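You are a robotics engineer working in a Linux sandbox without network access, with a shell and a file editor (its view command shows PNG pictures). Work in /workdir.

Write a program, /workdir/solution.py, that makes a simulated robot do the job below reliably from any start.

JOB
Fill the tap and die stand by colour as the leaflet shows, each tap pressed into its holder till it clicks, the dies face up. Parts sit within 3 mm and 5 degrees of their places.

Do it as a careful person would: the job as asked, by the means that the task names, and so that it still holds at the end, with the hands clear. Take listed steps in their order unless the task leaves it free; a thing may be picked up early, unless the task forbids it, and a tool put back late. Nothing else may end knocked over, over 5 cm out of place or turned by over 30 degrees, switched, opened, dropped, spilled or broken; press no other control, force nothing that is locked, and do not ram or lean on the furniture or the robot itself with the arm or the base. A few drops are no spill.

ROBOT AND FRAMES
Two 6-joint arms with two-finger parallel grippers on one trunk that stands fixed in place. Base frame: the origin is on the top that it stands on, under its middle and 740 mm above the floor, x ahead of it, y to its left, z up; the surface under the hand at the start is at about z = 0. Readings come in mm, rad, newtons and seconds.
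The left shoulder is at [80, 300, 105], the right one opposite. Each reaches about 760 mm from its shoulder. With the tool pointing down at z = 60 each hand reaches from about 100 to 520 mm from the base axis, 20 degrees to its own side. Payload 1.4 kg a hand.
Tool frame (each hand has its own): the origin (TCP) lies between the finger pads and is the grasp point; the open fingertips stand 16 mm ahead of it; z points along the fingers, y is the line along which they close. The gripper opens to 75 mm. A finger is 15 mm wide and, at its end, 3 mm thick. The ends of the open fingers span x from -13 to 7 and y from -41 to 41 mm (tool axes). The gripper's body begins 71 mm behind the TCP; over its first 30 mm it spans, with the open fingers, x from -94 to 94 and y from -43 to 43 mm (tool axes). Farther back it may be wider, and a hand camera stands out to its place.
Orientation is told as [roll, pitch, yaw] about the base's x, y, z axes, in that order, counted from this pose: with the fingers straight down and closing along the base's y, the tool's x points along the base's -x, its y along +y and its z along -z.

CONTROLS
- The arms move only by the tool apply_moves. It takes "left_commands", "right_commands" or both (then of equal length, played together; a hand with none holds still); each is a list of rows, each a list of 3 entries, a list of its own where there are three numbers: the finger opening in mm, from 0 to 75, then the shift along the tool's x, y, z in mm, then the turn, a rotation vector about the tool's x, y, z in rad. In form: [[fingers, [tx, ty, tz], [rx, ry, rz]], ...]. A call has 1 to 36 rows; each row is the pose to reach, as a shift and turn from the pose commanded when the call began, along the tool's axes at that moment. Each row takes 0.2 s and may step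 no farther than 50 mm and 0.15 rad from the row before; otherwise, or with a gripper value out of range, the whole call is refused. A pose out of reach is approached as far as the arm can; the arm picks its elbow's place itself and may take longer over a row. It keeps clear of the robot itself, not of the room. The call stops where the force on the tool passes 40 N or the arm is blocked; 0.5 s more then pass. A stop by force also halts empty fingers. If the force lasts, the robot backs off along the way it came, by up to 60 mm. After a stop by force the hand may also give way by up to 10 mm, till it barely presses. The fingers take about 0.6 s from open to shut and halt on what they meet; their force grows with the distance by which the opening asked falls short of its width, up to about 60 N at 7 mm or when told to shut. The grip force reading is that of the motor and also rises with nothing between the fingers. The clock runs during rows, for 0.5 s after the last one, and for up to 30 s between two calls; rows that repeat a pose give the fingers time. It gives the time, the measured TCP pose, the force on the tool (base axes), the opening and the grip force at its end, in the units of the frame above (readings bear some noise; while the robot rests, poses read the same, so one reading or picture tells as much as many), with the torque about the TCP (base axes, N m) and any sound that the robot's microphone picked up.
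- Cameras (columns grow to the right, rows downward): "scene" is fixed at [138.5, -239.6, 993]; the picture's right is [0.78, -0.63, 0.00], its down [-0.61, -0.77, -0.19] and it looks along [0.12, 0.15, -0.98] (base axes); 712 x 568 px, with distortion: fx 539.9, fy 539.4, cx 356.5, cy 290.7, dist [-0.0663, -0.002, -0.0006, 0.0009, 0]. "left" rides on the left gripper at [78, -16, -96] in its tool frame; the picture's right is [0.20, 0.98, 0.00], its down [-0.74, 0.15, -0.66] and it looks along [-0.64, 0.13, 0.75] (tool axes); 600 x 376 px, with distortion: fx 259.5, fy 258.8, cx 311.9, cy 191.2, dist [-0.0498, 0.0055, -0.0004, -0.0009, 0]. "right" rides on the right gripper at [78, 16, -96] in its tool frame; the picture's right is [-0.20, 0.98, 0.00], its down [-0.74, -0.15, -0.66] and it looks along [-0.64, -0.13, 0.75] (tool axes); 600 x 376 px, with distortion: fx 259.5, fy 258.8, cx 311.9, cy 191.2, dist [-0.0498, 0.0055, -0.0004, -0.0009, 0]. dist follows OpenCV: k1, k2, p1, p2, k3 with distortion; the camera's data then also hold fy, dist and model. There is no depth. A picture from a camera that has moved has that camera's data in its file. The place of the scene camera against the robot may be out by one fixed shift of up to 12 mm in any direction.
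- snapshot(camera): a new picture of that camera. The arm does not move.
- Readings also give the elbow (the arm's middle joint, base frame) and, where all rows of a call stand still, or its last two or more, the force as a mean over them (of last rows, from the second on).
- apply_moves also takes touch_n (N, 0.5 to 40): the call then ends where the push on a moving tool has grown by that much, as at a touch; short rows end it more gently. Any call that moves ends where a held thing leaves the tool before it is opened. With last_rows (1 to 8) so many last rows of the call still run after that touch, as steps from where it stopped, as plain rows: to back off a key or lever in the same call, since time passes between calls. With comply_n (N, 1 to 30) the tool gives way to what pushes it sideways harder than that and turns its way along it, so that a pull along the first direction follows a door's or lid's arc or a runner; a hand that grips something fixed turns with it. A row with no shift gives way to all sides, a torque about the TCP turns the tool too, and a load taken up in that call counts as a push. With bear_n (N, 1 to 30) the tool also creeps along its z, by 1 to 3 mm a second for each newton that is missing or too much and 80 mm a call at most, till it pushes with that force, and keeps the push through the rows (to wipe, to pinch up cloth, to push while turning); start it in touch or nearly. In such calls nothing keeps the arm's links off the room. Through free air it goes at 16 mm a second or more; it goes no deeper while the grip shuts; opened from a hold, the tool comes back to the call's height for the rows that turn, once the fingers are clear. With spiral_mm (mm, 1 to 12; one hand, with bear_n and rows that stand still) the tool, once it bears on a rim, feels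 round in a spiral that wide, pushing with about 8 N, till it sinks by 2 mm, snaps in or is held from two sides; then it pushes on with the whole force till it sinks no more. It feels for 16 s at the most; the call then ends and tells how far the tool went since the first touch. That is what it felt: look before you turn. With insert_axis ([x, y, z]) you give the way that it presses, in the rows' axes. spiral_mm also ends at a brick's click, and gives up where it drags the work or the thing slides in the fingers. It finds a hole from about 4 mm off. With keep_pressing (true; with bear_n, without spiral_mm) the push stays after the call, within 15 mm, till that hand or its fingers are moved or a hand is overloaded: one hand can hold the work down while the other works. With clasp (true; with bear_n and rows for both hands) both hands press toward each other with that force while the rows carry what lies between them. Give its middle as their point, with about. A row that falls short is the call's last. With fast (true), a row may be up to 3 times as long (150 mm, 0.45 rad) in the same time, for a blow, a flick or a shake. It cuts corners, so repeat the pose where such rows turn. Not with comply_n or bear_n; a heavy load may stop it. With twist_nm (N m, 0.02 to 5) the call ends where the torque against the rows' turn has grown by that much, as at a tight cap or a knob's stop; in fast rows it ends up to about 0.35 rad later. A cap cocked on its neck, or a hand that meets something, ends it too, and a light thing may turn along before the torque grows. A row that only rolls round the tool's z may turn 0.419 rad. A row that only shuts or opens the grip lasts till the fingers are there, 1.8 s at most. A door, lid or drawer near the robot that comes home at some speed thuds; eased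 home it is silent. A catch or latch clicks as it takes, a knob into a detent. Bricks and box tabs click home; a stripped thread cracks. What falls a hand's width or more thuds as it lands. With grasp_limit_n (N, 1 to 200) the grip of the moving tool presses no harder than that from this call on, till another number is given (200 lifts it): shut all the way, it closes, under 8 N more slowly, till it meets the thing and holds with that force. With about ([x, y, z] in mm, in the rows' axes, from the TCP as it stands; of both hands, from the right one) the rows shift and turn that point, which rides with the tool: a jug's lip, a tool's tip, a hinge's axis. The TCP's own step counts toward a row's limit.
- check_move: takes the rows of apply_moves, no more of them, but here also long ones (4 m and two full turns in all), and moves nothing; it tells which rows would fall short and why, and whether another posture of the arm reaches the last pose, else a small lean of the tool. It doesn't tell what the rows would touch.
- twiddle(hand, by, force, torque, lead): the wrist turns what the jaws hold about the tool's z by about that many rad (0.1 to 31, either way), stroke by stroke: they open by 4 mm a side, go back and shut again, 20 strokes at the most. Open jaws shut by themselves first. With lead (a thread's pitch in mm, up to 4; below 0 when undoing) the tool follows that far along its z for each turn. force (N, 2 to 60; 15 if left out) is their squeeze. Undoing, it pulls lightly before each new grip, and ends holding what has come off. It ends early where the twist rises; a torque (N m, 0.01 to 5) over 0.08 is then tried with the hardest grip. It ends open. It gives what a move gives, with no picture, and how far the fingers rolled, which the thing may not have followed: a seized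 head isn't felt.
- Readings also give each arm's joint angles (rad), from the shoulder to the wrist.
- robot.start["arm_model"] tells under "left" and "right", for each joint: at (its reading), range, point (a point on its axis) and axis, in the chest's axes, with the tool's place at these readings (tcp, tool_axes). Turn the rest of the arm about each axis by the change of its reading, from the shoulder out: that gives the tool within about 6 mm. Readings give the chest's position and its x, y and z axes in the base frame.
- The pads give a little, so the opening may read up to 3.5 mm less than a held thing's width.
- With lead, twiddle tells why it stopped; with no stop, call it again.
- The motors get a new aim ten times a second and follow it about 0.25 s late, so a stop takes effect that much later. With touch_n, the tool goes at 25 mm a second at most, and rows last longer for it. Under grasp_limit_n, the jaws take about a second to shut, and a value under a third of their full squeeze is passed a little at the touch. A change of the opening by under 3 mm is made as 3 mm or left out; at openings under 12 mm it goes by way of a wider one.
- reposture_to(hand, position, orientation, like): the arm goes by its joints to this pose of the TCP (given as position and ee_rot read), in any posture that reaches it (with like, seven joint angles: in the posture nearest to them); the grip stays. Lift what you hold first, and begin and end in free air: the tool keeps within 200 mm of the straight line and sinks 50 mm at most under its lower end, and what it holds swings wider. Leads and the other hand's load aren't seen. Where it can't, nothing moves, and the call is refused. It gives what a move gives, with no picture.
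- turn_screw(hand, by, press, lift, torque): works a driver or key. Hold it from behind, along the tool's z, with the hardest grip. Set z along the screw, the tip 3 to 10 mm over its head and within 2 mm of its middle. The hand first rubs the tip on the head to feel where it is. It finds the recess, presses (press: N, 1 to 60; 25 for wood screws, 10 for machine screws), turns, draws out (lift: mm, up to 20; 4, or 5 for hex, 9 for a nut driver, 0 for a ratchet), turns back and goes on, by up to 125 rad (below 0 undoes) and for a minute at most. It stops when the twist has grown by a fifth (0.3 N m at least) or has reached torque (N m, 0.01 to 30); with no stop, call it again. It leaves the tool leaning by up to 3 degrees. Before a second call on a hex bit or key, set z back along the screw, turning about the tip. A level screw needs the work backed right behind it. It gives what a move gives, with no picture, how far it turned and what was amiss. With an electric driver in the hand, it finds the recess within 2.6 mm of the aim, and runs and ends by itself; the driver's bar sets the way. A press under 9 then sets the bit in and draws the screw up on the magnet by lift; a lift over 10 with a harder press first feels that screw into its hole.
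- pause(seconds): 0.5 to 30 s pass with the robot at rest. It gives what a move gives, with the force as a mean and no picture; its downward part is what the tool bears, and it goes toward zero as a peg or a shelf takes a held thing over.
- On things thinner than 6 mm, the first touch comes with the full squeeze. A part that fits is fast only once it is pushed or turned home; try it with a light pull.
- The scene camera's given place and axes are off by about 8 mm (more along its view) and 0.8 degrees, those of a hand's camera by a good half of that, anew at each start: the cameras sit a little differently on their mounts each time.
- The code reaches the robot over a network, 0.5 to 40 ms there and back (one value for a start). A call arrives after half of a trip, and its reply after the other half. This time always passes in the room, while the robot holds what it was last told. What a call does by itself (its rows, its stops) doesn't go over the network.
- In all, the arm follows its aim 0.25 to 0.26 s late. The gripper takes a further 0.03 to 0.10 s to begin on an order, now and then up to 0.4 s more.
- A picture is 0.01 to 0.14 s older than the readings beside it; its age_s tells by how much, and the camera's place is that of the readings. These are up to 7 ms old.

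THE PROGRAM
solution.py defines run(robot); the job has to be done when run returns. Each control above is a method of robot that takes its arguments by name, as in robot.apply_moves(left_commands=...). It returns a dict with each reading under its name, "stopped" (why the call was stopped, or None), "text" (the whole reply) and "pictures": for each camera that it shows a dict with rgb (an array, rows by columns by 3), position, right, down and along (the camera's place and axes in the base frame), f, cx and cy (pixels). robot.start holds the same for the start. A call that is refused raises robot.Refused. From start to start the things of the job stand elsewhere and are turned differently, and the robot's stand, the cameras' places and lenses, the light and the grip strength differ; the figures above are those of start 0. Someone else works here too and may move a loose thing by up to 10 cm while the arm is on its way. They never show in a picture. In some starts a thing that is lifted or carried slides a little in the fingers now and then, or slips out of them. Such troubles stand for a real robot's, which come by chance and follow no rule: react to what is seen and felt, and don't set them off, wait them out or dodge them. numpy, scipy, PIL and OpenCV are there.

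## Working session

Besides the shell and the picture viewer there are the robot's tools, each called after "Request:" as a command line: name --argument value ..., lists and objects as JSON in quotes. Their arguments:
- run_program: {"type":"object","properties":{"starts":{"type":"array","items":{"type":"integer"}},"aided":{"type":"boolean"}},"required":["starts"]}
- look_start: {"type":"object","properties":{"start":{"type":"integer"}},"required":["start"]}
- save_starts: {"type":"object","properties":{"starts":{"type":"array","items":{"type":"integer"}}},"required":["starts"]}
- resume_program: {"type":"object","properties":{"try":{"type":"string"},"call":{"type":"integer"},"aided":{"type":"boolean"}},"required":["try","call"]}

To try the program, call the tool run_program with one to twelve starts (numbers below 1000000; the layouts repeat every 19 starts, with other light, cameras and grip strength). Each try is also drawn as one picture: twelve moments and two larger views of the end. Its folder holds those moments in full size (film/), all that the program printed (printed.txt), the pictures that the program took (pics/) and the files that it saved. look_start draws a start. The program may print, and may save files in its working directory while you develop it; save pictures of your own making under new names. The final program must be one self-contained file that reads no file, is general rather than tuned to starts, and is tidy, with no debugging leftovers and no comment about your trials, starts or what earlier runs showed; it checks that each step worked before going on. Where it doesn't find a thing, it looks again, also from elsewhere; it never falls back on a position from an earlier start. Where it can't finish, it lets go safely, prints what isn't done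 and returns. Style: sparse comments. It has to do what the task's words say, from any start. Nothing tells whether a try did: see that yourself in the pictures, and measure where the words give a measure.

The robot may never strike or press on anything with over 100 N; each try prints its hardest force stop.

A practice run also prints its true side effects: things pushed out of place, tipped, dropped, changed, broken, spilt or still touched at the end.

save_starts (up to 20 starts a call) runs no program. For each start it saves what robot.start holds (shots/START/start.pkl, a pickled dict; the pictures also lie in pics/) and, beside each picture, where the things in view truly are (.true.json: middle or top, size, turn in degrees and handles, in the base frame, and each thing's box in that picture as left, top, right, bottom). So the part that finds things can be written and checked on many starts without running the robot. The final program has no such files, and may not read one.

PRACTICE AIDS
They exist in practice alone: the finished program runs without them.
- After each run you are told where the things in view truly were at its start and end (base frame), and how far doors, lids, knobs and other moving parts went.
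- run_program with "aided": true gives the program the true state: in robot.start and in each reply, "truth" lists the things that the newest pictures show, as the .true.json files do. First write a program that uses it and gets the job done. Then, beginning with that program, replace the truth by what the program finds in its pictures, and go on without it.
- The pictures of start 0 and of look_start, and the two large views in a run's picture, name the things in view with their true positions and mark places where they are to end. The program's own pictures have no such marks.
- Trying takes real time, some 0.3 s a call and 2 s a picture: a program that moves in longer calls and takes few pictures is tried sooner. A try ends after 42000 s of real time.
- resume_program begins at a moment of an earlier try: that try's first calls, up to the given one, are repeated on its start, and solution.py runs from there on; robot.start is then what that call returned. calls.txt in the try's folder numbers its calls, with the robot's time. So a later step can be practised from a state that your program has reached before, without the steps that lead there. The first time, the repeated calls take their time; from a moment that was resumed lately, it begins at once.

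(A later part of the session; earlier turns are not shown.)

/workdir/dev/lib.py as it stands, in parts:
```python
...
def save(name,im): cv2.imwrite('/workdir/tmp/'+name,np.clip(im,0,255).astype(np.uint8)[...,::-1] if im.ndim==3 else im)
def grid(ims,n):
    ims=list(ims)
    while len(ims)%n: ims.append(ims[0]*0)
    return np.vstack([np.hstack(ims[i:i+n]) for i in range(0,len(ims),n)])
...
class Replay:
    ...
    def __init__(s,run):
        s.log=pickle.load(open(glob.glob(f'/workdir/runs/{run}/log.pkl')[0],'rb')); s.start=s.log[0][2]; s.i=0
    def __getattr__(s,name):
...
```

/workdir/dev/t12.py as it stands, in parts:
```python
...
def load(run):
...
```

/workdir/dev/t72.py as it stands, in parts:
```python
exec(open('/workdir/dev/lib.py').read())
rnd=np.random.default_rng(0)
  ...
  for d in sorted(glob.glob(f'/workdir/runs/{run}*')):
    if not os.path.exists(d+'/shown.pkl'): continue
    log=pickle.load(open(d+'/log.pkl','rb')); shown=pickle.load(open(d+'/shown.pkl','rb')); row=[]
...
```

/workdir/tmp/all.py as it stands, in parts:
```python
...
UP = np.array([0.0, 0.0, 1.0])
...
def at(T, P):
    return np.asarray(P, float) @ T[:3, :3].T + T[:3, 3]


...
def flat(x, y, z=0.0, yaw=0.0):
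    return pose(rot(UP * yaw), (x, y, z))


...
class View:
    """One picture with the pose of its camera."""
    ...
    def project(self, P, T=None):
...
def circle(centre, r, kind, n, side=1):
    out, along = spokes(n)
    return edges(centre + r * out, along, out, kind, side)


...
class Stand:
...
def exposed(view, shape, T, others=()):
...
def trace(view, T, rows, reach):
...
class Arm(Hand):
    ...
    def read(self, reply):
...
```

```bash
cd /workdir && cat src/c_arm.py && ls runs | tail -16; grep -n "witness holder" runs/025_start319/notes.txt | head -40
```

```text
# ---------------------------------------------------------------- the arms

class Camera:
    """The fixed camera, with the error of its given pose."""

    def __init__(self):
        self.x = np.zeros(6)
        self.mean, self.info = np.zeros(6), np.diag(1 / np.array([0.012] * 3 + [9, 9, 14]) ** 2)

    def camera(self, state):
        return nudged(state, self.x)

    def sensitivity(self, state, p):
        return rigid_sensitivity(self.camera(state), p)


def rigid_sensitivity(T, p):
    """Turn, and shift at p, per turn and shift along the axes of T."""
    R = T[:3, :3]
    return np.block([[R, np.zeros((3, 3))], [cross(R.T, p - T[:3, 3]).T, R]])


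class Hand:
    """Where a hand truly is: joint offsets, sag, backlash, the camera's seat and the base's lean, learnt from pictures."""
    SPREAD = np.array([0.03] * 6 + [0.002, 0.002, 0.01, 0.01, 0.01, 0.01] + [0.003] + [0.008] * 3 + [4, 4, 6] + [0.004, 0.007, 0.001, 1.5, 2, 1.5])

    def __init__(self, start, side):
        self.side = side
        self.chain, self.motors = (Chain(start["arm_model"][side], np.array(start["chest position"], float)) for _ in range(2))
        self.mean, self.info = np.zeros(25), np.diag(1 / self.SPREAD ** 2)
        self.mean[[1, 20]] = 0.012, -0.018
        self.x = self.mean.copy()
        reading = pose(Rotation.from_euler("xyz", start[side + "_ee_rot"]).as_matrix() @ DOWN, start[side + "_position"])
        self.seat = inv(reading) @ View(start["pictures"][side]).T

    @property
    def x(self):
        return self._x

    @x.setter
    def x(self, x):
        base = flat(*self.chain.base)
        self._x, self.chain.lean = x, nudged(base, x[19:]) @ inv(base)

    @property
    def mount(self):
        return nudged(self.seat, self.x[13:19])

    def terms(self, q, way):
        weight = self.chain.weight(q)
        return np.c_[np.eye(6), np.diag(weight - (0, 4, 5, 0, 0, 0)), np.clip(weight / 0.05 - np.multiply(way, (1, 0, 0, 0, 0, 1)), -1, 1)]

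    def true_joints(self, q, way):
        return q + self.terms(q, way) @ self.x[:13]

    def camera(self, state):
        return self.chain.fk(self.true_joints(*state)) @ self.mount

    def sensitivity(self, state, p):
        T, points, axes = self.chain.links(self.true_joints(*state))
        joints = np.vstack([axes.T, cross(axes, p - points).T])
        return np.c_[joints @ self.terms(*state), rigid_sensitivity(T @ self.mount, p), rigid_sensitivity(flat(*self.chain.base), p)]

    def fit_mount(self, views):
        """Finds the camera's seat from the fingers' outline in pictures, given as (view, gap)."""
        info, x = np.diag(1 / self.SPREAD[13:19] ** 2), np.zeros(6)
        for view, gap in views:
            keep, view.T, view.open = (view.T, view.open), nudged(self.seat, x), np.ones_like(view.open)
            cov = np.linalg.inv(info)
            reach = 3 * np.sqrt(cov[3, 3]) + 1
            shifts = np.vstack([disc(reach, 0.8) + UP * z * reach for z in (-1, -0.5, 0, 0.5, 1)]) @ view.T[:3, :3].T
            S = rigid_sensitivity(view.T, np.zeros(3))
            fit = Fit(view, Fingers(gap), best_shift(view, Fingers(gap), np.eye(4), shifts), S @ cov @ S.T * 4)
            if fit.support > 0.45:
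                seen = inv(self.seat) @ inv(fit.T) @ view.T
                gain = S.T @ fit.info @ S
                x = np.linalg.solve(info + gain, info @ x + gain @ np.r_[rotvec(seen[:3, :3]), seen[:3, 3]])
                info = info + gain
            view.T, view.open = keep
        self.x[13:19] = self.mean[13:19] = x
        self.info[13:19, 13:19] = info

    def mask(self, view, gap):
        for hull in Fingers(gap).hulls():
            uv = np.clip(view.project(hull, self.mount), -2000, 2000)
            cv2.fillConvexPoly(view.open, cv2.convexHull(uv.round().astype(np.int32)), 0)
        view.open = cv2.erode(view.open, np.ones((7, 7), np.uint8))


class Arm(Hand):
    """Moves one arm in joint space, leading each joint by its friction and by the load."""
    STIFFNESS = np.array([80, 80, 80, 10, 10, 10]) * 1e3
    FRICTION = np.array([6, 13, 17, 14, 12, 17]) * 1e-3
    BREAKAWAY = np.array([13, 33, 26, 25, 20, 18]) * 1e-3
    SCATTER = np.array([2.5, 4, 4.5, 2, 1.5, 2]) * 1e-3
    LINK_BALLS, UPPER_BALLS, BODY_BALLS = 8, 12, 30

    def __init__(self, robot, side):
        super().__init__(robot.start, side)
        self.robot, self.opening, self.load, self.clicked = robot, 75.0, None, False
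        self.stick, self.kick = self.FRICTION.copy(), np.tile(self.BREAKAWAY, (2, 1))
        self.way, self.doubt = np.zeros(6), np.ones(6)
        self.read(robot.start)
        self.aim, self.came_by = self.q.copy(), self.q[None]

    def read(self, reply):
        q = np.array(reply[self.side + "_joint angles"])[JOINTS]
        T = self.motors.fk(q)
        R = Rotation.from_euler("xyz", reply[self.side + "_ee_rot"]).as_matrix() @ DOWN
        w = 1 / np.array([0.15] * 3 + [8e-4] * 3)
        miss = np.r_[reply[self.side + "_position"] - T[:3, 3], rotvec(R @ T[:3, :3].T)] * w
        A = self.motors.jacobian(q) * w[:, None]
        self.q = q + np.linalg.solve(A.T @ A + np.eye(6) / 7e-4 ** 2, A.T @ miss)
        self.gap, self.reply = reply[self.side + "_finger_gap"], reply
        self.clicked = self.clicked or any(word in str(reply.get("heard")) for word in ("snap", "click"))
        remark(reply)  #D

    @property
    def posture(self):
        return self.true_joints(self.q, self.way)

    @property
    def T(self):
        return self.chain.fk(self.posture)

    def lookout(self, heading, radius, z, turn, tilt):
        heading, turn = -np.sign(self.chain.base[1]) * np.radians([heading, turn])
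        p = self.chain.base + radius * np.array([np.cos(heading), np.sin(heading)])
        return pose(tool_rot(heading + turn, np.radians(tilt)), (*p, z))

    @property
    def parking(self):
        return self.lookout(-5, 190, 185, 0, 10)

    def readings_for(self, q):
        return q - self.terms(q, 0) @ self.x[:13]

    def spring(self, q, force, point):
        """The lead of the joints' aims that makes a point of the tool exert a force."""
        return self.chain.jacobian(q, point)[:3].T @ force / self.STIFFNESS

    def sag(self, q):
        return 0 if self.load is None else self.spring(q, UP * self.load[0], self.load[1])

    def commands(self, poses, opening):
        """The rows from the first of some poses through the others."""
        steps = [inv(poses[0]) @ T for T in poses[1:]]
        return {self.side + "_commands": [[opening, D[:3, 3].tolist(), rotvec(D[:3, :3]).tolist()] for D in steps]}

    def allows(self, T):
        """Whether the robot's own guard lets the arm fold as far as a true pose needs."""
        q = self.chain.ik(T)
        if q is None or q[2] < 2.15:
            return q is not None
        poses = [self.motors.fk(q) for q in np.linspace(self.aim, self.readings_for(q), 13)]
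        try:
            return "no clear posture" not in self.robot.check_move(**self.commands(poses, 75))["text"]
        except self.robot.Refused:
            return True

    def send(self, aims):
        limits = self.motors.limits
        aims = np.clip(aims, limits[:, 0] + 0.002, limits[:, 1] - 0.002)
        poses = [self.motors.fk(self.aim)]
        for T in map(self.motors.fk, aims):
            last = poses[-1]
            n = int(max(norm(T[:3, 3] - last[:3, 3]) / 48, norm(rotvec(T[:3, :3] @ last[:3, :3].T)) / 0.14)) + 1
            poses += [between(last, T, (i + 1) / n) for i in range(n)]
        for i in range(0, len(poses) - 1, 36):
            try:
                self.read(self.robot.apply_moves(**self.commands(poses[i:i + 37], self.opening)))
            except self.robot.Refused:
                raise Snag("the move was refused")
            if self.reply["stopped"] or "out of reach" in self.reply["text"]:
                self.aim, self.doubt = self.q + self.sag(self.q), np.ones(6)
                raise Snag("the arm was stopped")
        self.aim = aims[-1]
        if self.load and self.gap < 3:
            raise Snag("the part slipped out")

    def follow(self, path, free=True):
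        """Leads the joints along a path of readings; in free air, what they then lack corrects the leads."""
        last = turn = self.q
        way, rub, aims = np.zeros(6), np.zeros(6), []
        for q in path:
            moving, sign = np.abs(q - last) > 3e-4, np.sign(q - last)
            turn = np.where(moving & (sign * way < 0), last, turn)
            way, rub = np.where(moving, sign, way), np.where(moving, sign * self.stick, rub)
            last = np.where(moving, q, last)
            aims.append(last + rub + self.sag(q))
        self.send(aims + aims[-1:])
        if free and np.abs(self.q - last).max() > 0.05 + 0.03 * self.doubt.max():
            self.send(aims[:-6:-1])
            self.doubt = np.ones(6)
            raise Snag("the arm met something")
        moved = (self.q - turn) * way > 4e-3
        self.way = np.where(moved, way, self.way)
        if free:
            surplus = (self.aim - self.q - self.sag(self.q) - way * self.stick) * moved
            self.aim = self.aim - (0.3 + 0.55 * self.doubt) * surplus
            self.stick = np.clip(self.stick + 0.1 * np.clip(surplus * way, -0.01, 0.01), 0.5 * self.FRICTION, 1.7 * self.FRICTION)
            self.doubt = np.where(moved, 0.55 * self.doubt, self.doubt)

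    def run(self, corners):
        """Goes through true postures along straight lines in joint space, easing into each."""
        last, path, self.came_by = self.q, [], np.array(corners)
        for q in map(self.readings_for, corners):
            length = max(np.abs(q - last).max() / 0.11, norm(self.chain.fk(last)[:3, 3] - self.chain.fk(q)[:3, 3]) / 32)
            f = np.linspace(0, 1, int(length * 1.25) + 3)[1:]
            path += [last + (q - last) * x for x in 0.5 * f + 0.5 * np.sin(f * np.pi / 2)]
            last = q
        self.follow(path)

    def slide(self, T, step=12.0, free=True):
        """Goes to a true pose along a straight line, as far as it is within reach."""
        A = self.T
        n = int(max(norm(A[:3, 3] - T[:3, 3]) / step, norm(rotvec(A[:3, :3] @ T[:3, :3].T)) / 0.08)) + 1
        path = list(itertools.takewhile(lambda q: q is not None, (self.chain.ik(between(A, T, f)) for f in np.linspace(0, 1, n + 1))))
        if len(path) > 1:
            self.follow([self.q + self.readings_for(q) - self.readings_for(path[0]) for q in path[1:]], free)

    def pulse(self, step):
        """Brief pulls move joints by less than the jump with which they break loose under a steady one."""
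        q, way = self.q, np.sign(step)
        rest, index = q + self.sag(q), ((way > 0).astype(int), np.arange(6))
        self.send([rest + way * self.kick[index] + step / 0.8, rest + step])
        gone = (self.q - q) * way
        lack = np.abs(step) - gone + 0.004 * (gone < 0.25 * np.abs(step))
        self.kick[index] += 0.7 * np.abs(way) * np.clip(lack, -0.01, 0.01)
        self.kick = np.clip(self.kick, 0.3 * self.BREAKAWAY, 2.2 * self.BREAKAWAY)

    def settle(self, point, goal, sideways, upward, along=UP, tries=5):
        """Brings a point of the tool near a goal, moving as few joints as will do; errors are measured across `along`."""
        W = np.array([[1, 0, -along[0] / along[2]], [0, 1, -along[1] / along[2]], [0, 0, sideways / upward]])
        misses = []
        for _ in range(tries):
            miss, J = W @ (goal - at(self.T, point)), W @ self.chain.jacobian(self.posture, point)[:3]
            misses.append(max(norm(miss[:2]), abs(miss[2])))
            if misses[-1] < sideways or len(misses) > 2 and min(misses) > max(2.5, 0.8 * misses[0]):
                break
            choices = []
            for joints in (list(c) for n in (1, 2, 3) for c in itertools.combinations(range(5), n)):
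                A, step = J[:, joints], np.zeros(6)
                step[joints] = np.linalg.solve(A.T @ A + np.eye(len(joints)) * 30 ** 2, A.T @ miss)
                scatter = ((A * self.SCATTER[joints]) ** 2).sum()
                choices.append((norm(miss - J @ step) ** 2 + norm(30 * step) ** 2 + 0.5 * scatter, step))
            step = min(choices, key=lambda c: c[0])[1]
            q = self.q  #D
            if np.abs(step).max() > 0.025:
                self.follow([self.q + step])
            else:
                self.pulse(step)
            say("    pulse", miss, step * 1e3, (self.q - q) * 1e3)  #D

    def descent(self, point):
        """The way a point of the tool goes when the shoulder alone moves, per millimetre of height."""
        way = self.chain.jacobian(self.posture, point)[:3, 1]
        return way / way[2]

    def dip(self, point, z):
        """Lowers a point of the tool to a height by the shoulder alone; what it meets is touched lightly."""
        lever = self.chain.jacobian(self.posture, point)[2, 1]
        self.follow([self.q + np.eye(6)[1] * (z - at(self.T, point)[2]) / lever], free=False)

    def press(self, point, first, last):
        """Changes a downward push at a point of the tool smoothly between two forces."""
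        forces = np.linspace(first, last, int(abs(last - first) / 3.5) + 2)[1:]
        self.send([self.q + self.spring(self.q, -UP * force, point) for force in np.r_[forces, last]])

    def grip(self, opening):
        self.opening = float(np.clip(opening, 0, 75))
        self.send([self.aim] * 2)

    def balls(self, Q, gap, held=None):
        """Spheres that cover the arm, for each true posture: the held part first, then fingers, hand and links."""
        side = np.sign(self.seat[1, 3])
        hand = Fingers(gap).balls() + [(x, y, -70, 13) for x in (-83, -57, -30, -4) for y in (-32, -11, 11, 32)] + [(-76, 0, -92, 16), (-44, 0, -92, 30)]
        hand += [(85, 17 * side, -104, 20), (52, 11 * side, -111, 13), (20, 5 * side, -116, 13), (-44, 0, -120, 38)]
        if held:
            shape, T = held
            hand = [(*at(T, p[:3]), p[3]) for p in cover(shape)] + hand
        P, frames, hand = self.chain.point, self.chain.frames(Q), np.array(hand, float)
        groups = [(5, at(self.chain.tool, hand[:, :3])), (3, np.array([P[4] - (21, 0, 0), self.chain.wrist])), (2, np.linspace(P[3], P[2], 6))]
        centres = [p @ frames[j][:, :3, :3].transpose(0, 2, 1) + frames[j][:, None, :3, 3] for j, p in groups]
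        return np.concatenate(centres, 1), np.r_[hand[:, 3], [40] * self.LINK_BALLS]

    def bones(self, Q):
        """The base column and the upper arm as capsules."""
        P, frames = self.chain.point, self.chain.frames(Q)
        shoulder, elbow = (frames[1][:, :3, :3] @ P[j] + frames[1][:, :3, 3] for j in (1, 2))
        return [(np.tile(P[0] * (1, 1, 0), (len(Q), 1)), shoulder, 52), (shoulder, elbow, 36)]


def cover(shape):
    balls = []
    for r, z0, z1 in shape.solids:
        size = min(r, (z1 - z0) / 2)
        turns = np.arange(8) * np.pi / 4 if r > size + 2 else [0]
        balls += [((r - size) * np.cos(a), (r - size) * np.sin(a), z, size)
                  for z in np.linspace(z0 + size, z1 - size, int((z1 - z0) / 2 / size)) for a in turns]
    return balls


class Thing:
    """A shape at the place where it rests."""

    def __init__(self, shape, T):
        self.shape, self.T = shape, T


class Sighting:
    """A thing's pose as one picture gave it, relative to the camera."""
    FLOOR = np.array([0.004] * 3 + [0.5] * 3)

    def __init__(self, thing, fit):
        self.source, self.state, self.thing = fit.view.source, fit.view.state, thing
        self.relative = inv(fit.camera) @ fit.T
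        if isinstance(thing.shape, Stand):
            self.info = np.linalg.inv(np.linalg.inv(fit.info + np.diag([1e-2] * 3 + [1e-4] * 3)) + np.diag(self.FLOOR ** 2))
        else:
            self.info = np.zeros((6, 6))
            self.info[3:, 3:] = np.linalg.inv(np.linalg.inv(fit.info[3:, 3:] * 0.5 + np.eye(3) * 1e-4) + np.eye(3) * 0.8 ** 2)


def adjust(sightings, rounds=5):
    """Refits the cameras' errors and the things' places on the bench to all sightings."""
    sources = list({id(s.source): s.source for s in sightings}.values())
    things = list({id(s.thing): s.thing for s in sightings}.values())
    edges_at = np.cumsum([0] + [len(s.x) for s in sources] + [3] * len(things))
    span = {id(o): slice(a, b) for o, a, b in zip(sources + things, edges_at, edges_at[1:])}
    for turn in range(rounds):
        H, g = np.eye(edges_at[-1]) * 1e-6, np.zeros(edges_at[-1])
        for s in sources:
            i = span[id(s)]
            H[i, i] += s.info
            g[i] += s.info @ (s.x - s.mean)
        for s in sightings:
            seen, T = s.source.camera(s.state) @ s.relative, s.thing.T
            back = np.kron(np.eye(2), seen[:3, :3].T)
            e = back @ np.r_[rotvec(seen[:3, :3] @ T[:3, :3].T), seen[:3, 3] - T[:3, 3]]
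            A = np.zeros((6, len(g)))
            A[:, span[id(s.source)]] = back @ s.source.sensitivity(s.state, seen[:3, 3])
            A[:, span[id(s.thing)]] = -back[:, [3, 4, 2]]
            s.miss, s.error = e, np.sqrt(e @ s.info @ e)
            W = s.info / (1 + (s.error / (4 + 30 * 0.3 ** turn * (rounds > 3))) ** 2)
            H += A.T @ W @ A
            g += A.T @ W @ e
        step = -np.linalg.solve(H, g)
        for s in sources:
            s.x = s.x + step[span[id(s)]]
        for t in things:
            dx, dy, yaw = step[span[id(t)]]
            t.T = pose(rot(UP * yaw * isinstance(t.shape, Stand)) @ t.T[:3, :3], t.T[:3, 3] + (dx, dy, 0))
021_start288
021_start289
021_start290
022_start292
022_start293
022_start294
022_start299
023_start300
023_start301
023_start302
023_start303
024_start300
025_start295
025_start297
025_start298
025_start319
291: 347   witness holder 0.47 34 [-6.2  4.   1.2]
299: 353   witness holder 0.51 35 [-3.7  2.5  1.7]
311: 361   witness holder 0.52 33 [-3.2  4.2  1.1]
320: 365   witness holder 0.51 32 [-2.7  4.3  1.8]
329: 369   witness holder 0.49 31 [-2.7  4.6  2.2]
339: 377   witness holder 0.52 34 [-1.1  3.5  2.4]
348: 382   witness holder 0.48 32 [-0.9  2.7  2.1]
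356: 387   witness holder 0.48 32 [-1.   4.2  2.3]
366: 395   witness holder 0.46 32 [0.5 3.6 2.2]
374: 399   witness holder 0.48 33 [0.7 2.3 1.4]
383: 404   witness holder 0.45 31 [0.2 3.4 2.2]
393: 412   witness holder 0.47 33 [2.  2.  2.1]
404: 420   witness holder 0.44 30 [2.9 1.6 1.4]
414: 428   witness holder 0.48 33 [2.6 2.5 2.1]
423: 433   witness holder 0.51 35 [1.7 3.2 2.4]
433: 438   witness holder 0.54 38 [2.2 3.1 2.8]
444: 446   witness holder 0.45 31 [2.9 2.9 2.4]
453: 452   witness holder 0.46 30 [3.4 1.2 1.8]
465: 464   witness holder 0.52 35 [-4.7  4.5  1.4]
474: 469   witness holder 0.54 36 [-4.6  5.4  2.6]
485: 477   witness holder 0.63 44 [-3.8  6.1  3.4]
497: 484   witness holder 0.54 37 [-2.4  4.2  2.5]
504: 487   witness holder 0.49 34 [-1.3  3.2  1.6]
513: 492   witness holder 0.54 37 [-0.8  2.6  2.3]
521: 495   witness holder 0.51 35 [-0.3  1.8  2.5]
547: 522   witness holder 0.89 51 [-4.4  1.6 -0.7]
559: 530   witness holder 0.96 48 [-3.3  1.6 -1.2]
571: 537   witness holder 0.96 49 [-4.   2.9 -1.5]
598: 565   witness holder 0.89 50 [-3.4  0.3 -2. ]
610: 573   witness holder 0.88 42 [-3.8  1.8 -1.7]
638: 602   witness holder 0.95 53 [-4.2  0.8 -1.9]
650: 610   witness holder 0.91 44 [-4.2  1.  -1.5]
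658: 613   witness holder 0.94 43 [-4.   0.6 -1.9]
```

```bash
cd /workdir && cat src/a_geom.py src/d_space.py src/f_plan.py
```

```text
import contextlib
import copy
import functools
import itertools

import cv2
import numpy as np
from scipy import ndimage
from scipy.sparse.csgraph import dijkstra
from scipy.spatial.transform import Rotation

UP = np.array([0.0, 0.0, 1.0])
DOWN = np.diag([-1.0, 1.0, -1.0])
COLOURS = ("yellow", "red", "green", "blue")


class Snag(Exception):
    """A step did not go as planned."""


# ---------------------------------------------------------------- geometry

def unit(v):
    return v / np.maximum(np.linalg.norm(v, axis=-1, keepdims=True), 1e-9)


def cross(a, b):
    a, b = np.asarray(a), np.asarray(b)
    return a[..., [1, 2, 0]] * b[..., [2, 0, 1]] - a[..., [2, 0, 1]] * b[..., [1, 2, 0]]


def norm(v):
    return np.linalg.norm(v, axis=-1)


def rot(v):
    return cv2.Rodrigues(np.asarray(v, float))[0]


def rotvec(R):
    return Rotation.from_matrix(R).as_rotvec()


def pose(R=None, p=(0, 0, 0)):
    T = np.eye(4)
    if R is not None:
        T[:3, :3] = R
    T[:3, 3] = p
    return T


def inv(T):
    return pose(T[:3, :3].T, -T[:3, :3].T @ T[:3, 3])


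def at(T, P):
    return np.asarray(P, float) @ T[:3, :3].T + T[:3, 3]


def shifted(T, d):
    return pose(T[:3, :3], T[:3, 3] + d)


def nudged(T, x):
    return T @ pose(rot(x[:3]), x[3:6])


def flat(x, y, z=0.0, yaw=0.0):
    return pose(rot(UP * yaw), (x, y, z))


def tool_rot(yaw, tilt):
    """Fingers closing level, leaning by tilt towards the heading yaw."""
    return rot(UP * yaw) @ rot([0, -tilt, 0]) @ DOWN


def turn_onto(a, b):
    c = cross(a, b)
    return rot(unit(c) * np.arctan2(np.linalg.norm(c), a @ b))


def angle(a, b):
    return np.degrees(np.arctan2(np.linalg.norm(cross(a, b)), a @ b))


def between(A, B, f):
    return pose(rot(rotvec(B[:3, :3] @ A[:3, :3].T) * f) @ A[:3, :3], A[:3, 3] * (1 - f) + B[:3, 3] * f)


def frame(y, z):
    x = unit(cross(y, z))
    return np.c_[x, cross(z, x), z]


def upright(T):
    return T[2, 2] > 0.7


def lying(T):
    return abs(T[2, 2]) <= 0.7


JOINTS = [0, 1, 3, 4, 5, 6]


class Chain:
    """Kinematics of one arm, referred to its upright posture."""
    ZERO = np.array([0, 0, 0, 0, np.pi / 2, 0])
    lean = np.eye(4)

    def __init__(self, model, chest):
        self.limits = np.array(model["range"])[JOINTS]
        self.zero = np.array(model["at"])[JOINTS]
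        self.point = np.array(model["point"])[JOINTS] + chest
        self.axis = unit(np.array(model["axis"])[JOINTS])
        self.tool = pose(Rotation.from_matrix(np.array(model["tool_axes"]).T).as_matrix(), model["tcp"] + chest)
        tool, self.point, axis = self.links(self.ZERO)
        self.zero, self.axis, self.tool = self.ZERO, np.round(axis), pose(None, tool[:3, 3])
        self.base = self.point[0, :2].copy()
        self.point[:, 1] = self.tool[1, 3] = self.base[1]
        self.wrist = np.array([self.point[5, 0], self.base[1], self.point[4, 2]])

    def links(self, q):
        T, points, axes = self.lean, [], []
        for p, a, turn in zip(self.point, self.axis, q - self.zero):
            points.append(at(T, p))
            axes.append(T[:3, :3] @ a)
            R = rot(a * turn)
            T = T @ pose(R, p - R @ p)
        return T @ self.tool, np.array(points), np.array(axes)

    def frames(self, Q):
        """Each link's displacement from the upright posture, for many postures at once."""
        T, out = self.lean, []
        for p, a, turn in zip(self.point, self.axis, (Q - self.zero).T):
            K, M = cross(np.eye(3), a), np.tile(np.eye(4), (len(Q), 1, 1))
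            M[:, :3, :3] += np.sin(turn)[:, None, None] * K + (1 - np.cos(turn))[:, None, None] * (K @ K)
            M[:, :3, 3] = p - M[:, :3, :3] @ p
            T = T @ M
            out.append(T)
        return out

    def fk(self, q):
        return self.links(q)[0]

    def jacobian(self, q, point=(0, 0, 0)):
        T, points, axes = self.links(q)
        return np.vstack([cross(axes, at(T, point) - points).T, axes.T])

    def ik(self, T):
        T = inv(self.lean) @ T
        R, P = T[:3, :3], self.point
        W = T[:3, 3] - R @ (self.tool[:3, 3] - self.wrist)
        heading = np.arctan2(W[1] - self.base[1], W[0] - self.base[0])
        R = rot(-UP * heading) @ R
        pitch = np.arctan2(R[0, 2], R[2, 2]) % (2 * np.pi)
        swing, roll = -np.arcsin(np.clip(R[1, 2], -1, 1)), np.arctan2(R[1, 0], R[1, 1])
        upper, fore, hand = (complex(d[2], d[0]) for d in (P[2] - P[1], P[3] - P[2], self.wrist - P[3]))
        goal = complex(W[2] - P[1, 2], np.hypot(*(W[:2] - self.base)) - P[1, 0] + P[0, 0]) - hand * np.exp(1j * pitch)
        c = (abs(goal) ** 2 - abs(upper) ** 2 - abs(fore) ** 2) / (2 * abs(upper) * abs(fore))
        if abs(c) > 1:
            return None
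        elbow = np.arccos(c) - np.angle(fore / upper)
        shoulder = np.angle(goal / (upper + fore * np.exp(1j * elbow)))
        return self.ZERO + np.array([heading * self.axis[0, 2], shoulder, elbow, pitch - shoulder - elbow,
                                     swing * self.axis[4, 0], roll * self.axis[5, 2]])

    def margin(self, q):
        return -1.0 if q is None else min((q - self.limits[:, 0]).min(), (self.limits[:, 1] - q).min())

    def weight(self, q):
        """Rough gravity torque on each joint, N m."""
        T, points, axes = self.links(q)
        masses = ((1, 1.2, points[1:3].mean(0)), (2, 1.0, points[2:4].mean(0)), (3, 0.45, points[4]),
                  (5, 0.9, at(T, (-35, 0, -100))))
        lever = np.array([sum(m * (p - points[j]) for last, m, p in masses if last >= j) for j in range(6)])
        return -9.81e-3 * (lever[:, 1] * axes[:, 0] - lever[:, 0] * axes[:, 1])


# ---------------------------------------------------------------- free space

class Ground:
    """Heights of whatever stands about unrecognised, from where pictures show bare bench."""
    CELL, TALL = 5.0, 400.0

    def __init__(self):
        self.grid = np.stack(np.meshgrid(np.arange(-60, 780, self.CELL), np.arange(-780, 660, self.CELL), indexing="ij"), -1)
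        self.top, self.field = np.full(self.grid.shape[:2], self.TALL), None

    def carve(self, view):
        bare = cv2.morphologyEx((view.maps[TABLE] > 0.6).astype(np.uint8) & view.open, cv2.MORPH_OPEN, np.ones((5, 5), np.uint8))
        bare = cv2.erode(bare, np.ones((3, 3), np.uint8))
        for z in range(0, 150, 10):
            i, j = np.nonzero(self.top > z)
            P = np.c_[self.grid[i, j], np.full(len(i), z)]
            uv, d = view.project(P), P - view.eye
            ahead, far = d @ view.T[:3, 2], np.linalg.norm(d, axis=1)
            ok = view.sees(uv) & (ahead > 0.55 * far) & (-d[:, 2] > 0.35 * far) & (view.focal[0] > 0.42 * ahead)
            ok[ok] = bare[tuple(uv[ok].round().astype(int).T[::-1])] > 0
            self.top[i[ok], j[ok]] = z
        self.field = None

    def explain(self, T, half, rounding, height=0):
        """Clears the footprint of something that is known by its shape."""
        inside = norm(np.maximum(np.abs((self.grid - T[:2, 3]) @ T[:2, :2]) - half, 0)) < rounding
        self.top[inside] = np.minimum(self.top[inside], height)
        self.field = None

    def near_bare(self, P, reach=35):
        far = ndimage.distance_transform_edt(ndimage.grey_closing(self.top, 3) > 0) * self.CELL
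        return ndimage.map_coordinates(far, np.moveaxis((P[..., :2] - self.grid[0, 0]) / self.CELL, -1, 0), order=0, mode="nearest") < reach

    def distance(self, P):
        if self.field is None:
            top = ndimage.grey_closing(ndimage.grey_opening(self.top, 2), 3)
            # The tall things ahead are the leaflets, which lean back.
            for i in np.nonzero(self.grid[:, 0, 0] > 400)[0]:
                top[i] = np.where(top[i] < self.TALL, top[i], np.minimum(np.maximum(top[i - 1], 15) + 2.3 * self.CELL, top[i]))
            levels = np.arange(0, 300, self.CELL)
            self.field = (ndimage.distance_transform_edt(levels >= top[..., None]) * self.CELL - self.CELL / 2).astype(np.float32)
        index = np.moveaxis((P - (*self.grid[0, 0], 0)) / self.CELL, -1, 0)
        return ndimage.map_coordinates(self.field, index, order=1, mode="nearest")


def box_distance(P, T, half, height):
    d = np.abs(at(inv(T), P) - UP * height / 2) - (*half, height / 2)
    return np.linalg.norm(np.maximum(d, 0), axis=-1) + np.minimum(d.max(-1), 0)


def part_distance(P, shape, T):
    local = at(inv(T), P)
    r, best = np.hypot(local[..., 0], local[..., 1]), np.inf
    for radius, z0, z1 in shape.solids:
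        a, b = r - radius, np.abs(local[..., 2] - (z0 + z1) / 2) - (z1 - z0) / 2
        best = np.minimum(best, np.hypot(np.maximum(a, 0), np.maximum(b, 0)) + np.minimum(np.maximum(a, b), 0))
    return best


def line_distance(P, a, b):
    d = (b - a)[:, None]
    f = np.clip(((P - a[:, None]) * d).sum(-1) / (d * d).sum(-1), 0, 1)
    return np.linalg.norm(P - a[:, None] - f[..., None] * d, axis=-1)


# ---------------------------------------------------------------- planning

class Move:
    """One way to carry a part: the arm, its grasp and the part's pose in the hand, and where the part is put."""

    def __init__(self, cost, arm, grasp, held, target):
        self.cost, self.arm, self.grasp, self.held, self.target = cost, arm, grasp, held, target


def opening(shape):
    return 2 * shape.radius + 18


def backed(T, distance):
    return shifted(T, -distance * T[:3, 2])


class Planner:
    TILTS = np.radians([-42, -37, -30, -20, -10, 0, 10, 20, 27, 32, 36, 40, 44, 48])
    TURNS = np.radians([0] + [s * a for a in range(12, 121, 12) for s in (1, -1)])
    LEVERS = np.array([420, 420, 330, 230, 190, 100])
    APPROACH, HOVER = 45.0, 14.0

    def __init__(self, bench):
        self.bench, self.random = bench, np.random.default_rng(0)
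        self.failed, self.known = [], {}

    def clearance(self, arm, Q, gap, held=None, skip=(), onto=None):
        """For each posture, the distances to things around and to what lies beneath; at a grasp, the other arm is parked."""
        bench, hand = self.bench, np.s_[:, :-Arm.LINK_BALLS]
        C, r = arm.balls(Q, gap, held)
        near = np.minimum(bench.ground.distance(C), norm(C[..., :2]) - 50)
        for shape, thing in bench.things.items():
            if shape not in skip:
                close = (norm(C[..., :2] - thing.T[:2, 3]) < shape.height + 90) & (C[..., 2] < 240)
                near[close] = np.minimum(near[close], part_distance(C[close], shape, thing.T))
        if bench.rack is not None:
            near = np.minimum(near, box_distance(C, bench.rack, bench.RACK_HALF, bench.RACK_HEIGHT))
        for a, b, radius in arm.bones(Q):
            near[hand] = np.minimum(near[hand], line_distance(C[hand], a, b) - radius + 6)
        for other in bench.arms:
            if other is not arm:
                q = other.chain.ik(other.parking) if onto else other.posture
                centres, radii = other.balls(q[None], 75)
                for p, radius in zip(centres[0, -Arm.UPPER_BALLS:], radii[-Arm.UPPER_BALLS:] + 25):
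                    near = np.minimum(near, norm(C - p) - radius)
                near = np.minimum(near, norm(C - at(other.chain.fk(q), (-25, 0, -35))) - 95)
                for a, b, radius in other.bones(q[None]):
                    near = np.minimum(near, line_distance(C, a, b) - radius)
        table, stand = C[..., 2] + (0 if onto else -30), box_distance(C, bench.stand.T, Stand.half, Stand.height)
        if onto:
            (stand if onto == "stand" else table)[:, :-Arm.BODY_BALLS] += 15
        return (near - r).min(1), (np.minimum(table, stand) - r).min(1)

    def costs(self, arm, lines, gap, skip, onto):
        """What each line of tool poses costs: infinite where it is out of reach or touches something."""
        costs, reached, Q = np.full(len(lines), np.inf), [], []
        for i, line in enumerate(lines):
            postures = list(itertools.takewhile(lambda q: q is not None, map(arm.chain.ik, line)))
            margin = min(map(arm.chain.margin, postures)) if len(postures) == len(line) else 0
            if margin > 0.06:
                q = postures[0]
                swing = (14 if onto == "stand" else 2) * (q[4] - np.pi / 2) ** 2
                past_mast = 5 * ramp(q[0], 1.4, 1.8)
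                costs[i] = 10 * np.exp(-margin / 0.08) + 0.8 * q[5] ** 2 + swing + 10 * np.exp(-q[2] / 0.3) + past_mast
                reached.append(i)
                Q += postures
        if reached:
            clear = np.minimum(*self.clearance(arm, np.array(Q), gap, None, skip, onto)).reshape(len(reached), -1).min(1)
            costs[reached] += np.where(clear > 1, 50 * np.exp(-np.maximum(clear, 0) / 5), np.inf)
        return costs

    def lift(self, shape, T):
        """How far a part has to rise to be free of its seat."""
        seated = upright(T) and (self.bench.on_stand(T[:3, 3]) or isinstance(shape, Tap))
        return shape.depth + self.HOVER if seated else self.HOVER

    def line(self, shape, T, G):
        """The tool's poses round a grasp G of a part at T: there, on the way in, and lifted."""
        raised = shifted(G, UP * self.lift(shape, T))
        return [G, raised, backed(G, self.APPROACH / 3), backed(G, self.APPROACH * 2 / 3), backed(G, self.APPROACH)]

    def hidden(self, shape, T, eyes):
        """What it costs that other parts stand between each eye and a part."""
        mark = at(T, UP * shape.mark)
        P, room = mark + (eyes - mark)[:, None] * np.linspace(0.15, 0.85, 12)[:, None], np.full(len(eyes), 100.0)
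        for other, where in self.bench.others(shape):
            if norm(where[:2, 3] - mark[:2]) < 150:
                room = np.minimum(room, part_distance(P, other, where).min(1))
        return 4 * ramp(room, 9, 1)

    def best_line(self, arm, shape, T, tool_pose):
        """The cheapest of the tool's poses at a part, over all headings that its lie allows."""
        onto = "stand" if self.bench.on_stand(T[:3, 3]) else "table"

        def price(yaws):
            poses = [tool_pose(yaw) for yaw in yaws]
            costs = self.costs(arm, [self.line(shape, T, G) for G in poses], opening(shape), [shape], onto)
            costs += self.hidden(shape, T, np.array([(backed(G, back) @ arm.mount)[:3, 3] for G in poses for back in (0, 30)])).reshape(-1, 2).sum(1)
            for G in self.failed:
                costs += [40 * np.exp(-norm(rotvec(G[:3, :3].T @ H[:3, :3])) / 0.2 - norm((G - H)[:3, 3]) / 20) for H in poses]
            return costs.min(), yaws[costs.argmin()]

        if lying(T):
            cost, yaw = price(np.arctan2(T[1, 2], T[0, 2]) + np.array([0, np.pi]))
        else:
            d = T[:2, 3] - arm.chain.base
            cost, yaw = price(np.arctan2(d[1], d[0]) + self.TURNS)
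            if 5 < cost < np.inf:
                cost, yaw = price(yaw + np.radians([0, -8, -4, 4, 8]))
        return cost, tool_pose(yaw)

    def grasps(self, arm, shape, T):
        """The best grasp for each tilt."""
        key = arm.side, T.tobytes()
            self.known[key] = []
            for tilt in self.TILTS if norm(T[:2, 3] - arm.chain.base) < 720 else ():
                p = shape.hold(T, tilt)
                cost, G = self.best_line(arm, shape, T, lambda yaw: pose(tool_rot(yaw, tilt), p) @ pose(None, -PAD))
                if np.isfinite(cost):
                    self.known[key].append((cost + 2 * (tilt - 0.2) ** 2, G))
        return sorted(self.known[key], key=lambda g: g[0])

    def placing(self, arm, shape, held, target):
        """The best tool pose that puts a held part on the target, with the fingers closing level."""
        on_stand, axis = self.bench.on_stand(target[:3, 3]), held[:3, 2]
        tilt = np.arctan2(-axis[0], -axis[2])
        if upright(target) and abs(tilt) > 1.15:
            return np.inf, None
        # On the open bench, a part that is set down a little aslant rights itself.
        lean = (np.clip(tilt, -0.65, 0.8) - tilt) * (upright(target) and not on_stand)
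        grip = inv(pose(frame((0, 1, 0), rot([0, lean, 0]) @ axis), held[:3, 3]))

        def tool_pose(yaw):
            return pose(frame((-np.sin(yaw), np.cos(yaw), 0), target[:3, 2]), target[:3, 3] + UP * shape.radius * abs(lean)) @ grip

        cost, G = self.best_line(arm, shape, target, tool_pose)
        return cost + 500 * lean ** 2 + ((14 if tilt > 0 else 28) * tilt ** 2 + 40 * tilt ** 4) * on_stand, G

    def direct(self, shape, T, target, limit=np.inf):
        best = Move(limit, None, None, None, target)
        for arm in self.bench.arms:
            if norm(target[:2, 3] - arm.chain.base) < 680:
                for cost, G in self.grasps(arm, shape, T):
                    if cost < best.cost:
                        cost += self.placing(arm, shape, inv(G) @ T, target)[0]
                        if cost < best.cost:
                            best = Move(cost, arm, G, inv(G) @ T, target)
        return best

    def free_spots(self, shape, count=6):
        """Clear places on the bench between the arms, where a part can be set down for a new grasp."""
        bench = self.bench
        P = np.mgrid[90:480:15, -330:260:15, 20:21].reshape(3, -1).T.astype(float)
        room = np.minimum(bench.ground.distance(P), bench.room(P, shape))
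        reach = np.array([norm(P[:, :2] - arm.chain.base) for arm in bench.arms])
        merit = np.minimum(room, 75) - 0.15 * np.maximum(reach - 400, 0).sum(0) - 0.5 * np.maximum(220 - reach, 0).sum(0)
        spots = []
        for p in P[np.argsort(-merit)][np.sort(-merit) < 0][:400]:
            if len(spots) < count and all(norm(p[:2] - s[:2, 3]) > 50 for s in spots):
                spots.append(flat(*p[:2]))
        return [s for s in spots if room[np.argmin(norm(P[:, :2] - s[:2, 3]))] > shape.radius + 12]

    def cheapest(self, shape, T, stations):
        """The best move to any station; these are given with the cost of going on from them."""
        best = Move(np.inf, None, None, None, None)
        for onward, target in sorted(stations, key=lambda s: s[0]):
            if onward + 1 < best.cost:
                move = self.direct(shape, T, target, best.cost - onward)
                if move.arm:
                    best, move.cost = move, move.cost + onward
        return best

    def next_move(self, shape):
        """The next move for a part: home if that is safe, else to a place and a lie from which it gets there."""
        T, stations, self.known = self.bench.things[shape].T, [(0, self.bench.home(shape))], {}
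        best = self.cheapest(shape, T, stations)
        if best.cost > 9:
            spots = self.free_spots(shape)
            if not isinstance(shape, Tap):
                stations += [(self.cheapest(shape, spot, stations).cost + 4, spot) for spot in spots]
                best = self.cheapest(shape, T, stations)
            if not upright(T) and best.cost > 25:
                lies = [shape.laid(*spot[:3, 3], yaw, shape.sags[0]) for spot in spots for yaw in np.arange(12) * np.pi / 6]
                nearest = sorted(stations, key=lambda s: s[0])[:3]
                best = self.cheapest(shape, T, stations + [(self.cheapest(shape, lie, nearest).cost + 12, lie) for lie in lies])
        return best

    def choose(self, shape):
        """The best next move whose grasp the robot allows."""
        for _ in range(12):
            move = self.next_move(shape)
            if not move.arm or all(move.arm.allows(backed(move.grasp, back)) for back in (-7, self.APPROACH)):
                break
            self.failed.append(move.grasp)
        return move

    def spare(self, arm, shape, held):
        """A free place where a held part can be set down."""
        spots = self.free_spots(shape)
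        lies = [shape.laid(*spot[:3, 3], yaw, shape.sags[0]) for spot in spots for yaw in np.arange(6) * np.pi / 3]
        return min(spots + lies, key=lambda T: self.placing(arm, shape, held, T)[0] + 100 * lying(T), default=None)

    def vantages(self, arm, point, slopes, distances, turns=(0, 20, -20, 45, -45)):
        """Clear tool poses from which an arm's camera sees a point."""
        d = point[:2] - arm.chain.base
        for distance, slope, turn in itertools.product(distances, np.radians(slopes), np.radians(turns)):
            heading = np.arctan2(d[1], d[0]) + turn
            R, ray = tool_rot(heading, 1.2 - slope), rot(UP * heading) @ (np.cos(slope), 0, -np.sin(slope))
            T = pose(R, point - distance * ray - R @ arm.mount[:3, 3])
            q = arm.chain.ik(T)
            if arm.chain.margin(q) > 0.1 and np.min(self.clearance(arm, q[None], 75)) > 22:
                yield T

    def route(self, arm, goal, gap, held=None):
        """Corner postures of a clear way to a goal posture, or None; the room that it wants grows with the distance from its ends."""
        nodes, limits = np.array([arm.posture, goal]), arm.chain.limits
        ends = np.array(self.clearance(arm, nodes, gap, held)) - 2

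        def lacking(Q):
            wanted = np.minimum((ends[:, None] + 0.12 * norm((Q[:, None] - nodes[:2]) * self.LEVERS)).min(2), 24)
            clear = np.hstack([self.clearance(arm, part, gap, held) for part in np.array_split(Q, len(Q) // 2000 + 1)])
            return (wanted - clear).max(0) + 100 * (clear[0] < min(3, ends[0].min()))

        lack = np.full((2, 2), np.nan)
        drawn_in = [arm.chain.ik(arm.lookout(0, radius, z, 0, tilt)) for radius, z, tilt in ((260, 210, 15), (150, 270, 32))]
        for count in (0, 25, 60, 150, 300):
            if count:
                f = self.random.uniform(-0.2, 1.2, (6 * count, 1)).clip(0, 1)
                Q = nodes[0] + f * (goal - nodes[0])
                Q += (self.random.choice(drawn_in, len(Q)) - Q) * self.random.uniform(-0.7, 1, f.shape).clip(0) * (0, 1, 1, 1, 1, 0)
                Q += self.random.normal(0, self.random.uniform(0.05, 0.45, f.shape) * (0.4, 1, 1, 1, 0.5, 0.7))
                Q = np.vstack([arm.came_by, np.clip(Q, limits[:, 0] + 0.1, limits[:, 1] - 0.1)])
                nodes = np.vstack([nodes, Q[lacking(Q) < 0][:count]])
                lack = np.pad(lack, (0, len(nodes) - len(lack)), constant_values=np.nan)
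            lengths = norm((nodes[:, None] - nodes) * self.LEVERS)
            linked = lengths <= np.sort(lengths, 1)[:, min(7, len(nodes) - 1), None]
            linked[:2] |= lengths[:2] < (np.inf if count < 100 else 300)
            i, j = np.nonzero(np.triu((linked | linked.T) & np.isnan(lack), 1))
            if len(i):
                steps = (lengths[i, j] / 14).astype(int) + 2
                along = lacking(np.vstack([np.linspace(nodes[a], nodes[b], n) for a, b, n in zip(i, j, steps)]))
                lack[i, j] = lack[j, i] = np.maximum.reduceat(along, np.cumsum(steps) - steps).clip(0)
            before = dijkstra(np.where(lack < 14, lengths + 60 + 100 * lack, 0), indices=1, return_predecessors=True)[1]
            way = [0]
            while before[way[-1]] >= 0:
                way.append(before[way[-1]])
            self.worst = lack[way[:-1], way[1:]].max() if way[1:] else 100  #D
            if way[1:] and lack[way[:-1], way[1:]].max() <= count / 22:
                return nodes[way[1:]]
        return None
```

```bash
cd /workdir && export OMP_NUM_THREADS=1 OPENBLAS_NUM_THREADS=1 && cat > dev/t73.py <<'E'
exec(open('/workdir/dev/lib.py').read())
S={s.name:s for s in [k(c) for k in (Die,Holder,Tap) for c in range(4)]+[Stand()]}
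d=glob.glob('/workdir/runs/'+sys.argv[1])[0]
log=pickle.load(open(d+'/log.pkl','rb')); shown=pickle.load(open(d+'/shown.pkl','rb')); ims=[]
for n,tag,T,items in shown:
    if str(n) in sys.argv[2:] and tag=='witness':
        name=list(log[n][2]['pictures'])[0]; v=View(log[n][2]['pictures'][name]); v.T=T
        h,P=S[items[1][0]],items[1][1]; others=[(S[items[0][0]],items[0][1]),(Plinth,flat(*P[:2,3]))]
        rows=exposed(v,h,P,others)[0]; q,nn,w=trace(v,P,rows,2)
        c=v.project(at(P,UP*40)); W,H,s=90,90,7; x=int(c[0]-W//2); y=int(c[1]-H//2)
        im=cv2.resize(v.rgb[y:y+H,x:x+W],None,fx=s,fy=s,interpolation=cv2.INTER_CUBIC).clip(0,255).astype(np.uint8)
        m=cv2.resize(np.repeat(v.maps[h.colour][y:y+H,x:x+W,None],3,2)*255,None,fx=s,fy=s,interpolation=cv2.INTER_CUBIC).clip(0,255).astype(np.uint8)
        p=v.project(at(P,rows[:,:3])); e=((p-q)*nn).sum(1)
        for a,b,ww,ee in zip(p,q,w,e):
            col=(0,255,0) if ww>0.6 and abs(ee)<1 else (255,0,0) if ww>0.6 else (0,0,255)
            for I in (im,m): cv2.circle(I,tuple((((a-[x,y]+.5)*s-.5)*16).astype(int).tolist()),40,col,-1,cv2.LINE_AA,4)
        ims+=[im[::-1,::-1],m[::-1,::-1]]
save('a.png',grid(ims,2))
E
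python3 dev/t73.py 025_start319 353 433; sed -n 280,340p runs/025_start319/notes.txt | cut -c1-150
```

```text
 334 yellow tap right (yaw 78 tilt 20) 3.4 [341.3 -56.4  28. ]
 336   spot 0.68 25 [-2.3  1.2 -0.1]
 338   spot 0.83 32 [-1.8  0.6 -0.3]
 338   at grasp [  0.3   5.6 -15.4]
 340   spot 0.78 30 [-1.7  0.3 -0.2]
 340   at grasp [-0.3  0.5 -1. ]
 341   gap 8.5 55.2
 342   SLID 0.88 33 [-4.2 -0.2  0.3] [  6.4 -81.4  -1. ]
 346   SLID 0.87 36 [10.   0.6 -1. ] [-12.9 232.5   8.1]
 346   stand 0.93 21 [ 0.9 -0.2  0.1]
 346   holder 0.66 44 [0.5 0.2 0.4]
 347   witness holder 0.47 34 [-6.2  4.   1.2]
 347   ERR [0.5 0.6 1.7]
 347   miss [11.6  7.9  0. ] -5.12 tilt 13.9
 347 SNAG the part has turned in the fingers
 347   TRUE yellow ringed tap [355.0, -50.0, 106.0] tilt 6 [61.0, 150.0]
 352   in hand 0.81 34 [-0.3  0.1  0.1] [-3.2 -2.6  2.2]
 352   stand 1.0 13 [0. 0. 0.]
 352   holder 0.54 39 [-1.1  1.5  0.4]
 353   witness holder 0.51 35 [-3.7  2.5  1.7]
 353   witness tap 0.68 27 [ 1.   0.9 -0.1]
 353   ERR [-1.  -0.2  1.1]
 353   miss [1.2 3.  0. ] -9.39 tilt 1.5
 355     pulse [-1.   0.8  0.3] [ 0.  -3.6  0.   0.  -4.9  0. ] [ 0.1 -8.4 -1.5  0.7 -3.3 -0.1]
 356     pulse [-0.6  0.  -0.4] [ 0.   4.7  0.   0.  -1.7  0. ] [-2.  10.1  0.8 -0.8 -1.8  0.1]
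 357     pulse [-0.8  0.2  0.4] [ 0.  -5.2  0.   1.6 -2.8  0. ] [ -2.4 -12.8   0.3  -1.   -4.6  -0.8]
 358     pulse [-0.9 -0.  -0.5] [ 0.   5.5  0.   2.1 -2.3  0. ] [-0.7 16.2 -0.8  9.  -3.9  0.5]
 359     pulse [1.5 1.1 0.7] [ 0.  -7.9  0.  -5.7  0.   0. ] [ -0.7 -12.2  -0.6  -5.3  -0.2  -0.2]
 360   in hand 0.86 36 [-0.3  0.   0.1] [-2.6 -2.6  1.8]
 360   stand 0.94 15 [0. 0. 0.]
 360   holder 0.58 41 [ 0.1 -1.1  0.3]
 361   witness holder 0.52 33 [-3.2  4.2  1.1]
 361   witness tap 0.58 24 [-0.4 -0.1  0.8]
 361   ERR [-0.1  0.   1.2]
 361   miss [ 2.9 -1.4  0. ] -2.33 tilt 0.5
 362     pulse [ 2.9 -1.4 -0.5] [ 0.   6.4  0.  -4.1 11.9  0. ] [ 1.1  4.4 -0.1 -1.8  8.8 -0. ]
 363     pulse [ 1.4 -0.5 -0.2] [ 0.   2.7  0.  -2.2  5.2  0. ] [ 0.5  3.7 -0.  -3.   6.   0.3]
 364   in hand 0.83 35 [-0.3  0.   0.1] [-2.6 -2.5  1.8]
 364   stand 0.88 14 [0. 0. 0.]
 364   holder 0.53 39 [-0.3 -0.8  0.2]
 365   witness holder 0.51 32 [-2.7  4.3  1.8]
 365   witness tap 0.62 26 [0.1 0.4 1.1]
 365   ERR [-0.1  0.2  0.5]
 365   miss [-1.  -0.3  0. ] 0.02 tilt 0.4
 366     pulse [-1.  -0.3  0. ] [ 0.   0.   0.   3.  -1.8  0. ] [-0.1 -0.1  0.1  0.1 -2.7 -0.1]
 367     pulse [-0.6 -0.7  0. ] [0.  0.  0.  2.8 0.  0. ] [-1.2  0.  -0.1  3.  -0.4 -0.4]
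 368   in hand 0.86 36 [-0.3  0.   0.2] [-2.1 -2.5  1.5]
 368   stand 0.94 15 [0. 0. 0.]
 368   holder 0.58 42 [-0.1 -0.9  0.2]
 369   witness holder 0.49 31 [-2.7  4.6  2.2]
 369   ERR [-1.4 -0.2  1.7]
 369   miss [-0.   0.3  0. ] 1.21 tilt 2.1
 370   lower -5 [-0.3 -0.3 -2.9]
 371   lower -9 [-0.6 -0.1 -3.3]
 372   lower -12 [-0.8 -0.  -3.5]
 373   nudge [-2.2  0.2 -3.8]
 376   in hand 0.83 35 [-0.3  0.1  0. ] [-2.  -1.3  1.3]
 376   stand 0.92 12 [0. 0. 0.]
 376   holder 0.64 45 [-0.7 -0.8  0.1]
 377   witness holder 0.52 34 [-1.1  3.5  2.4]
 377   witness tap 0.7 29 [-0.2  0.2  1.2]
```

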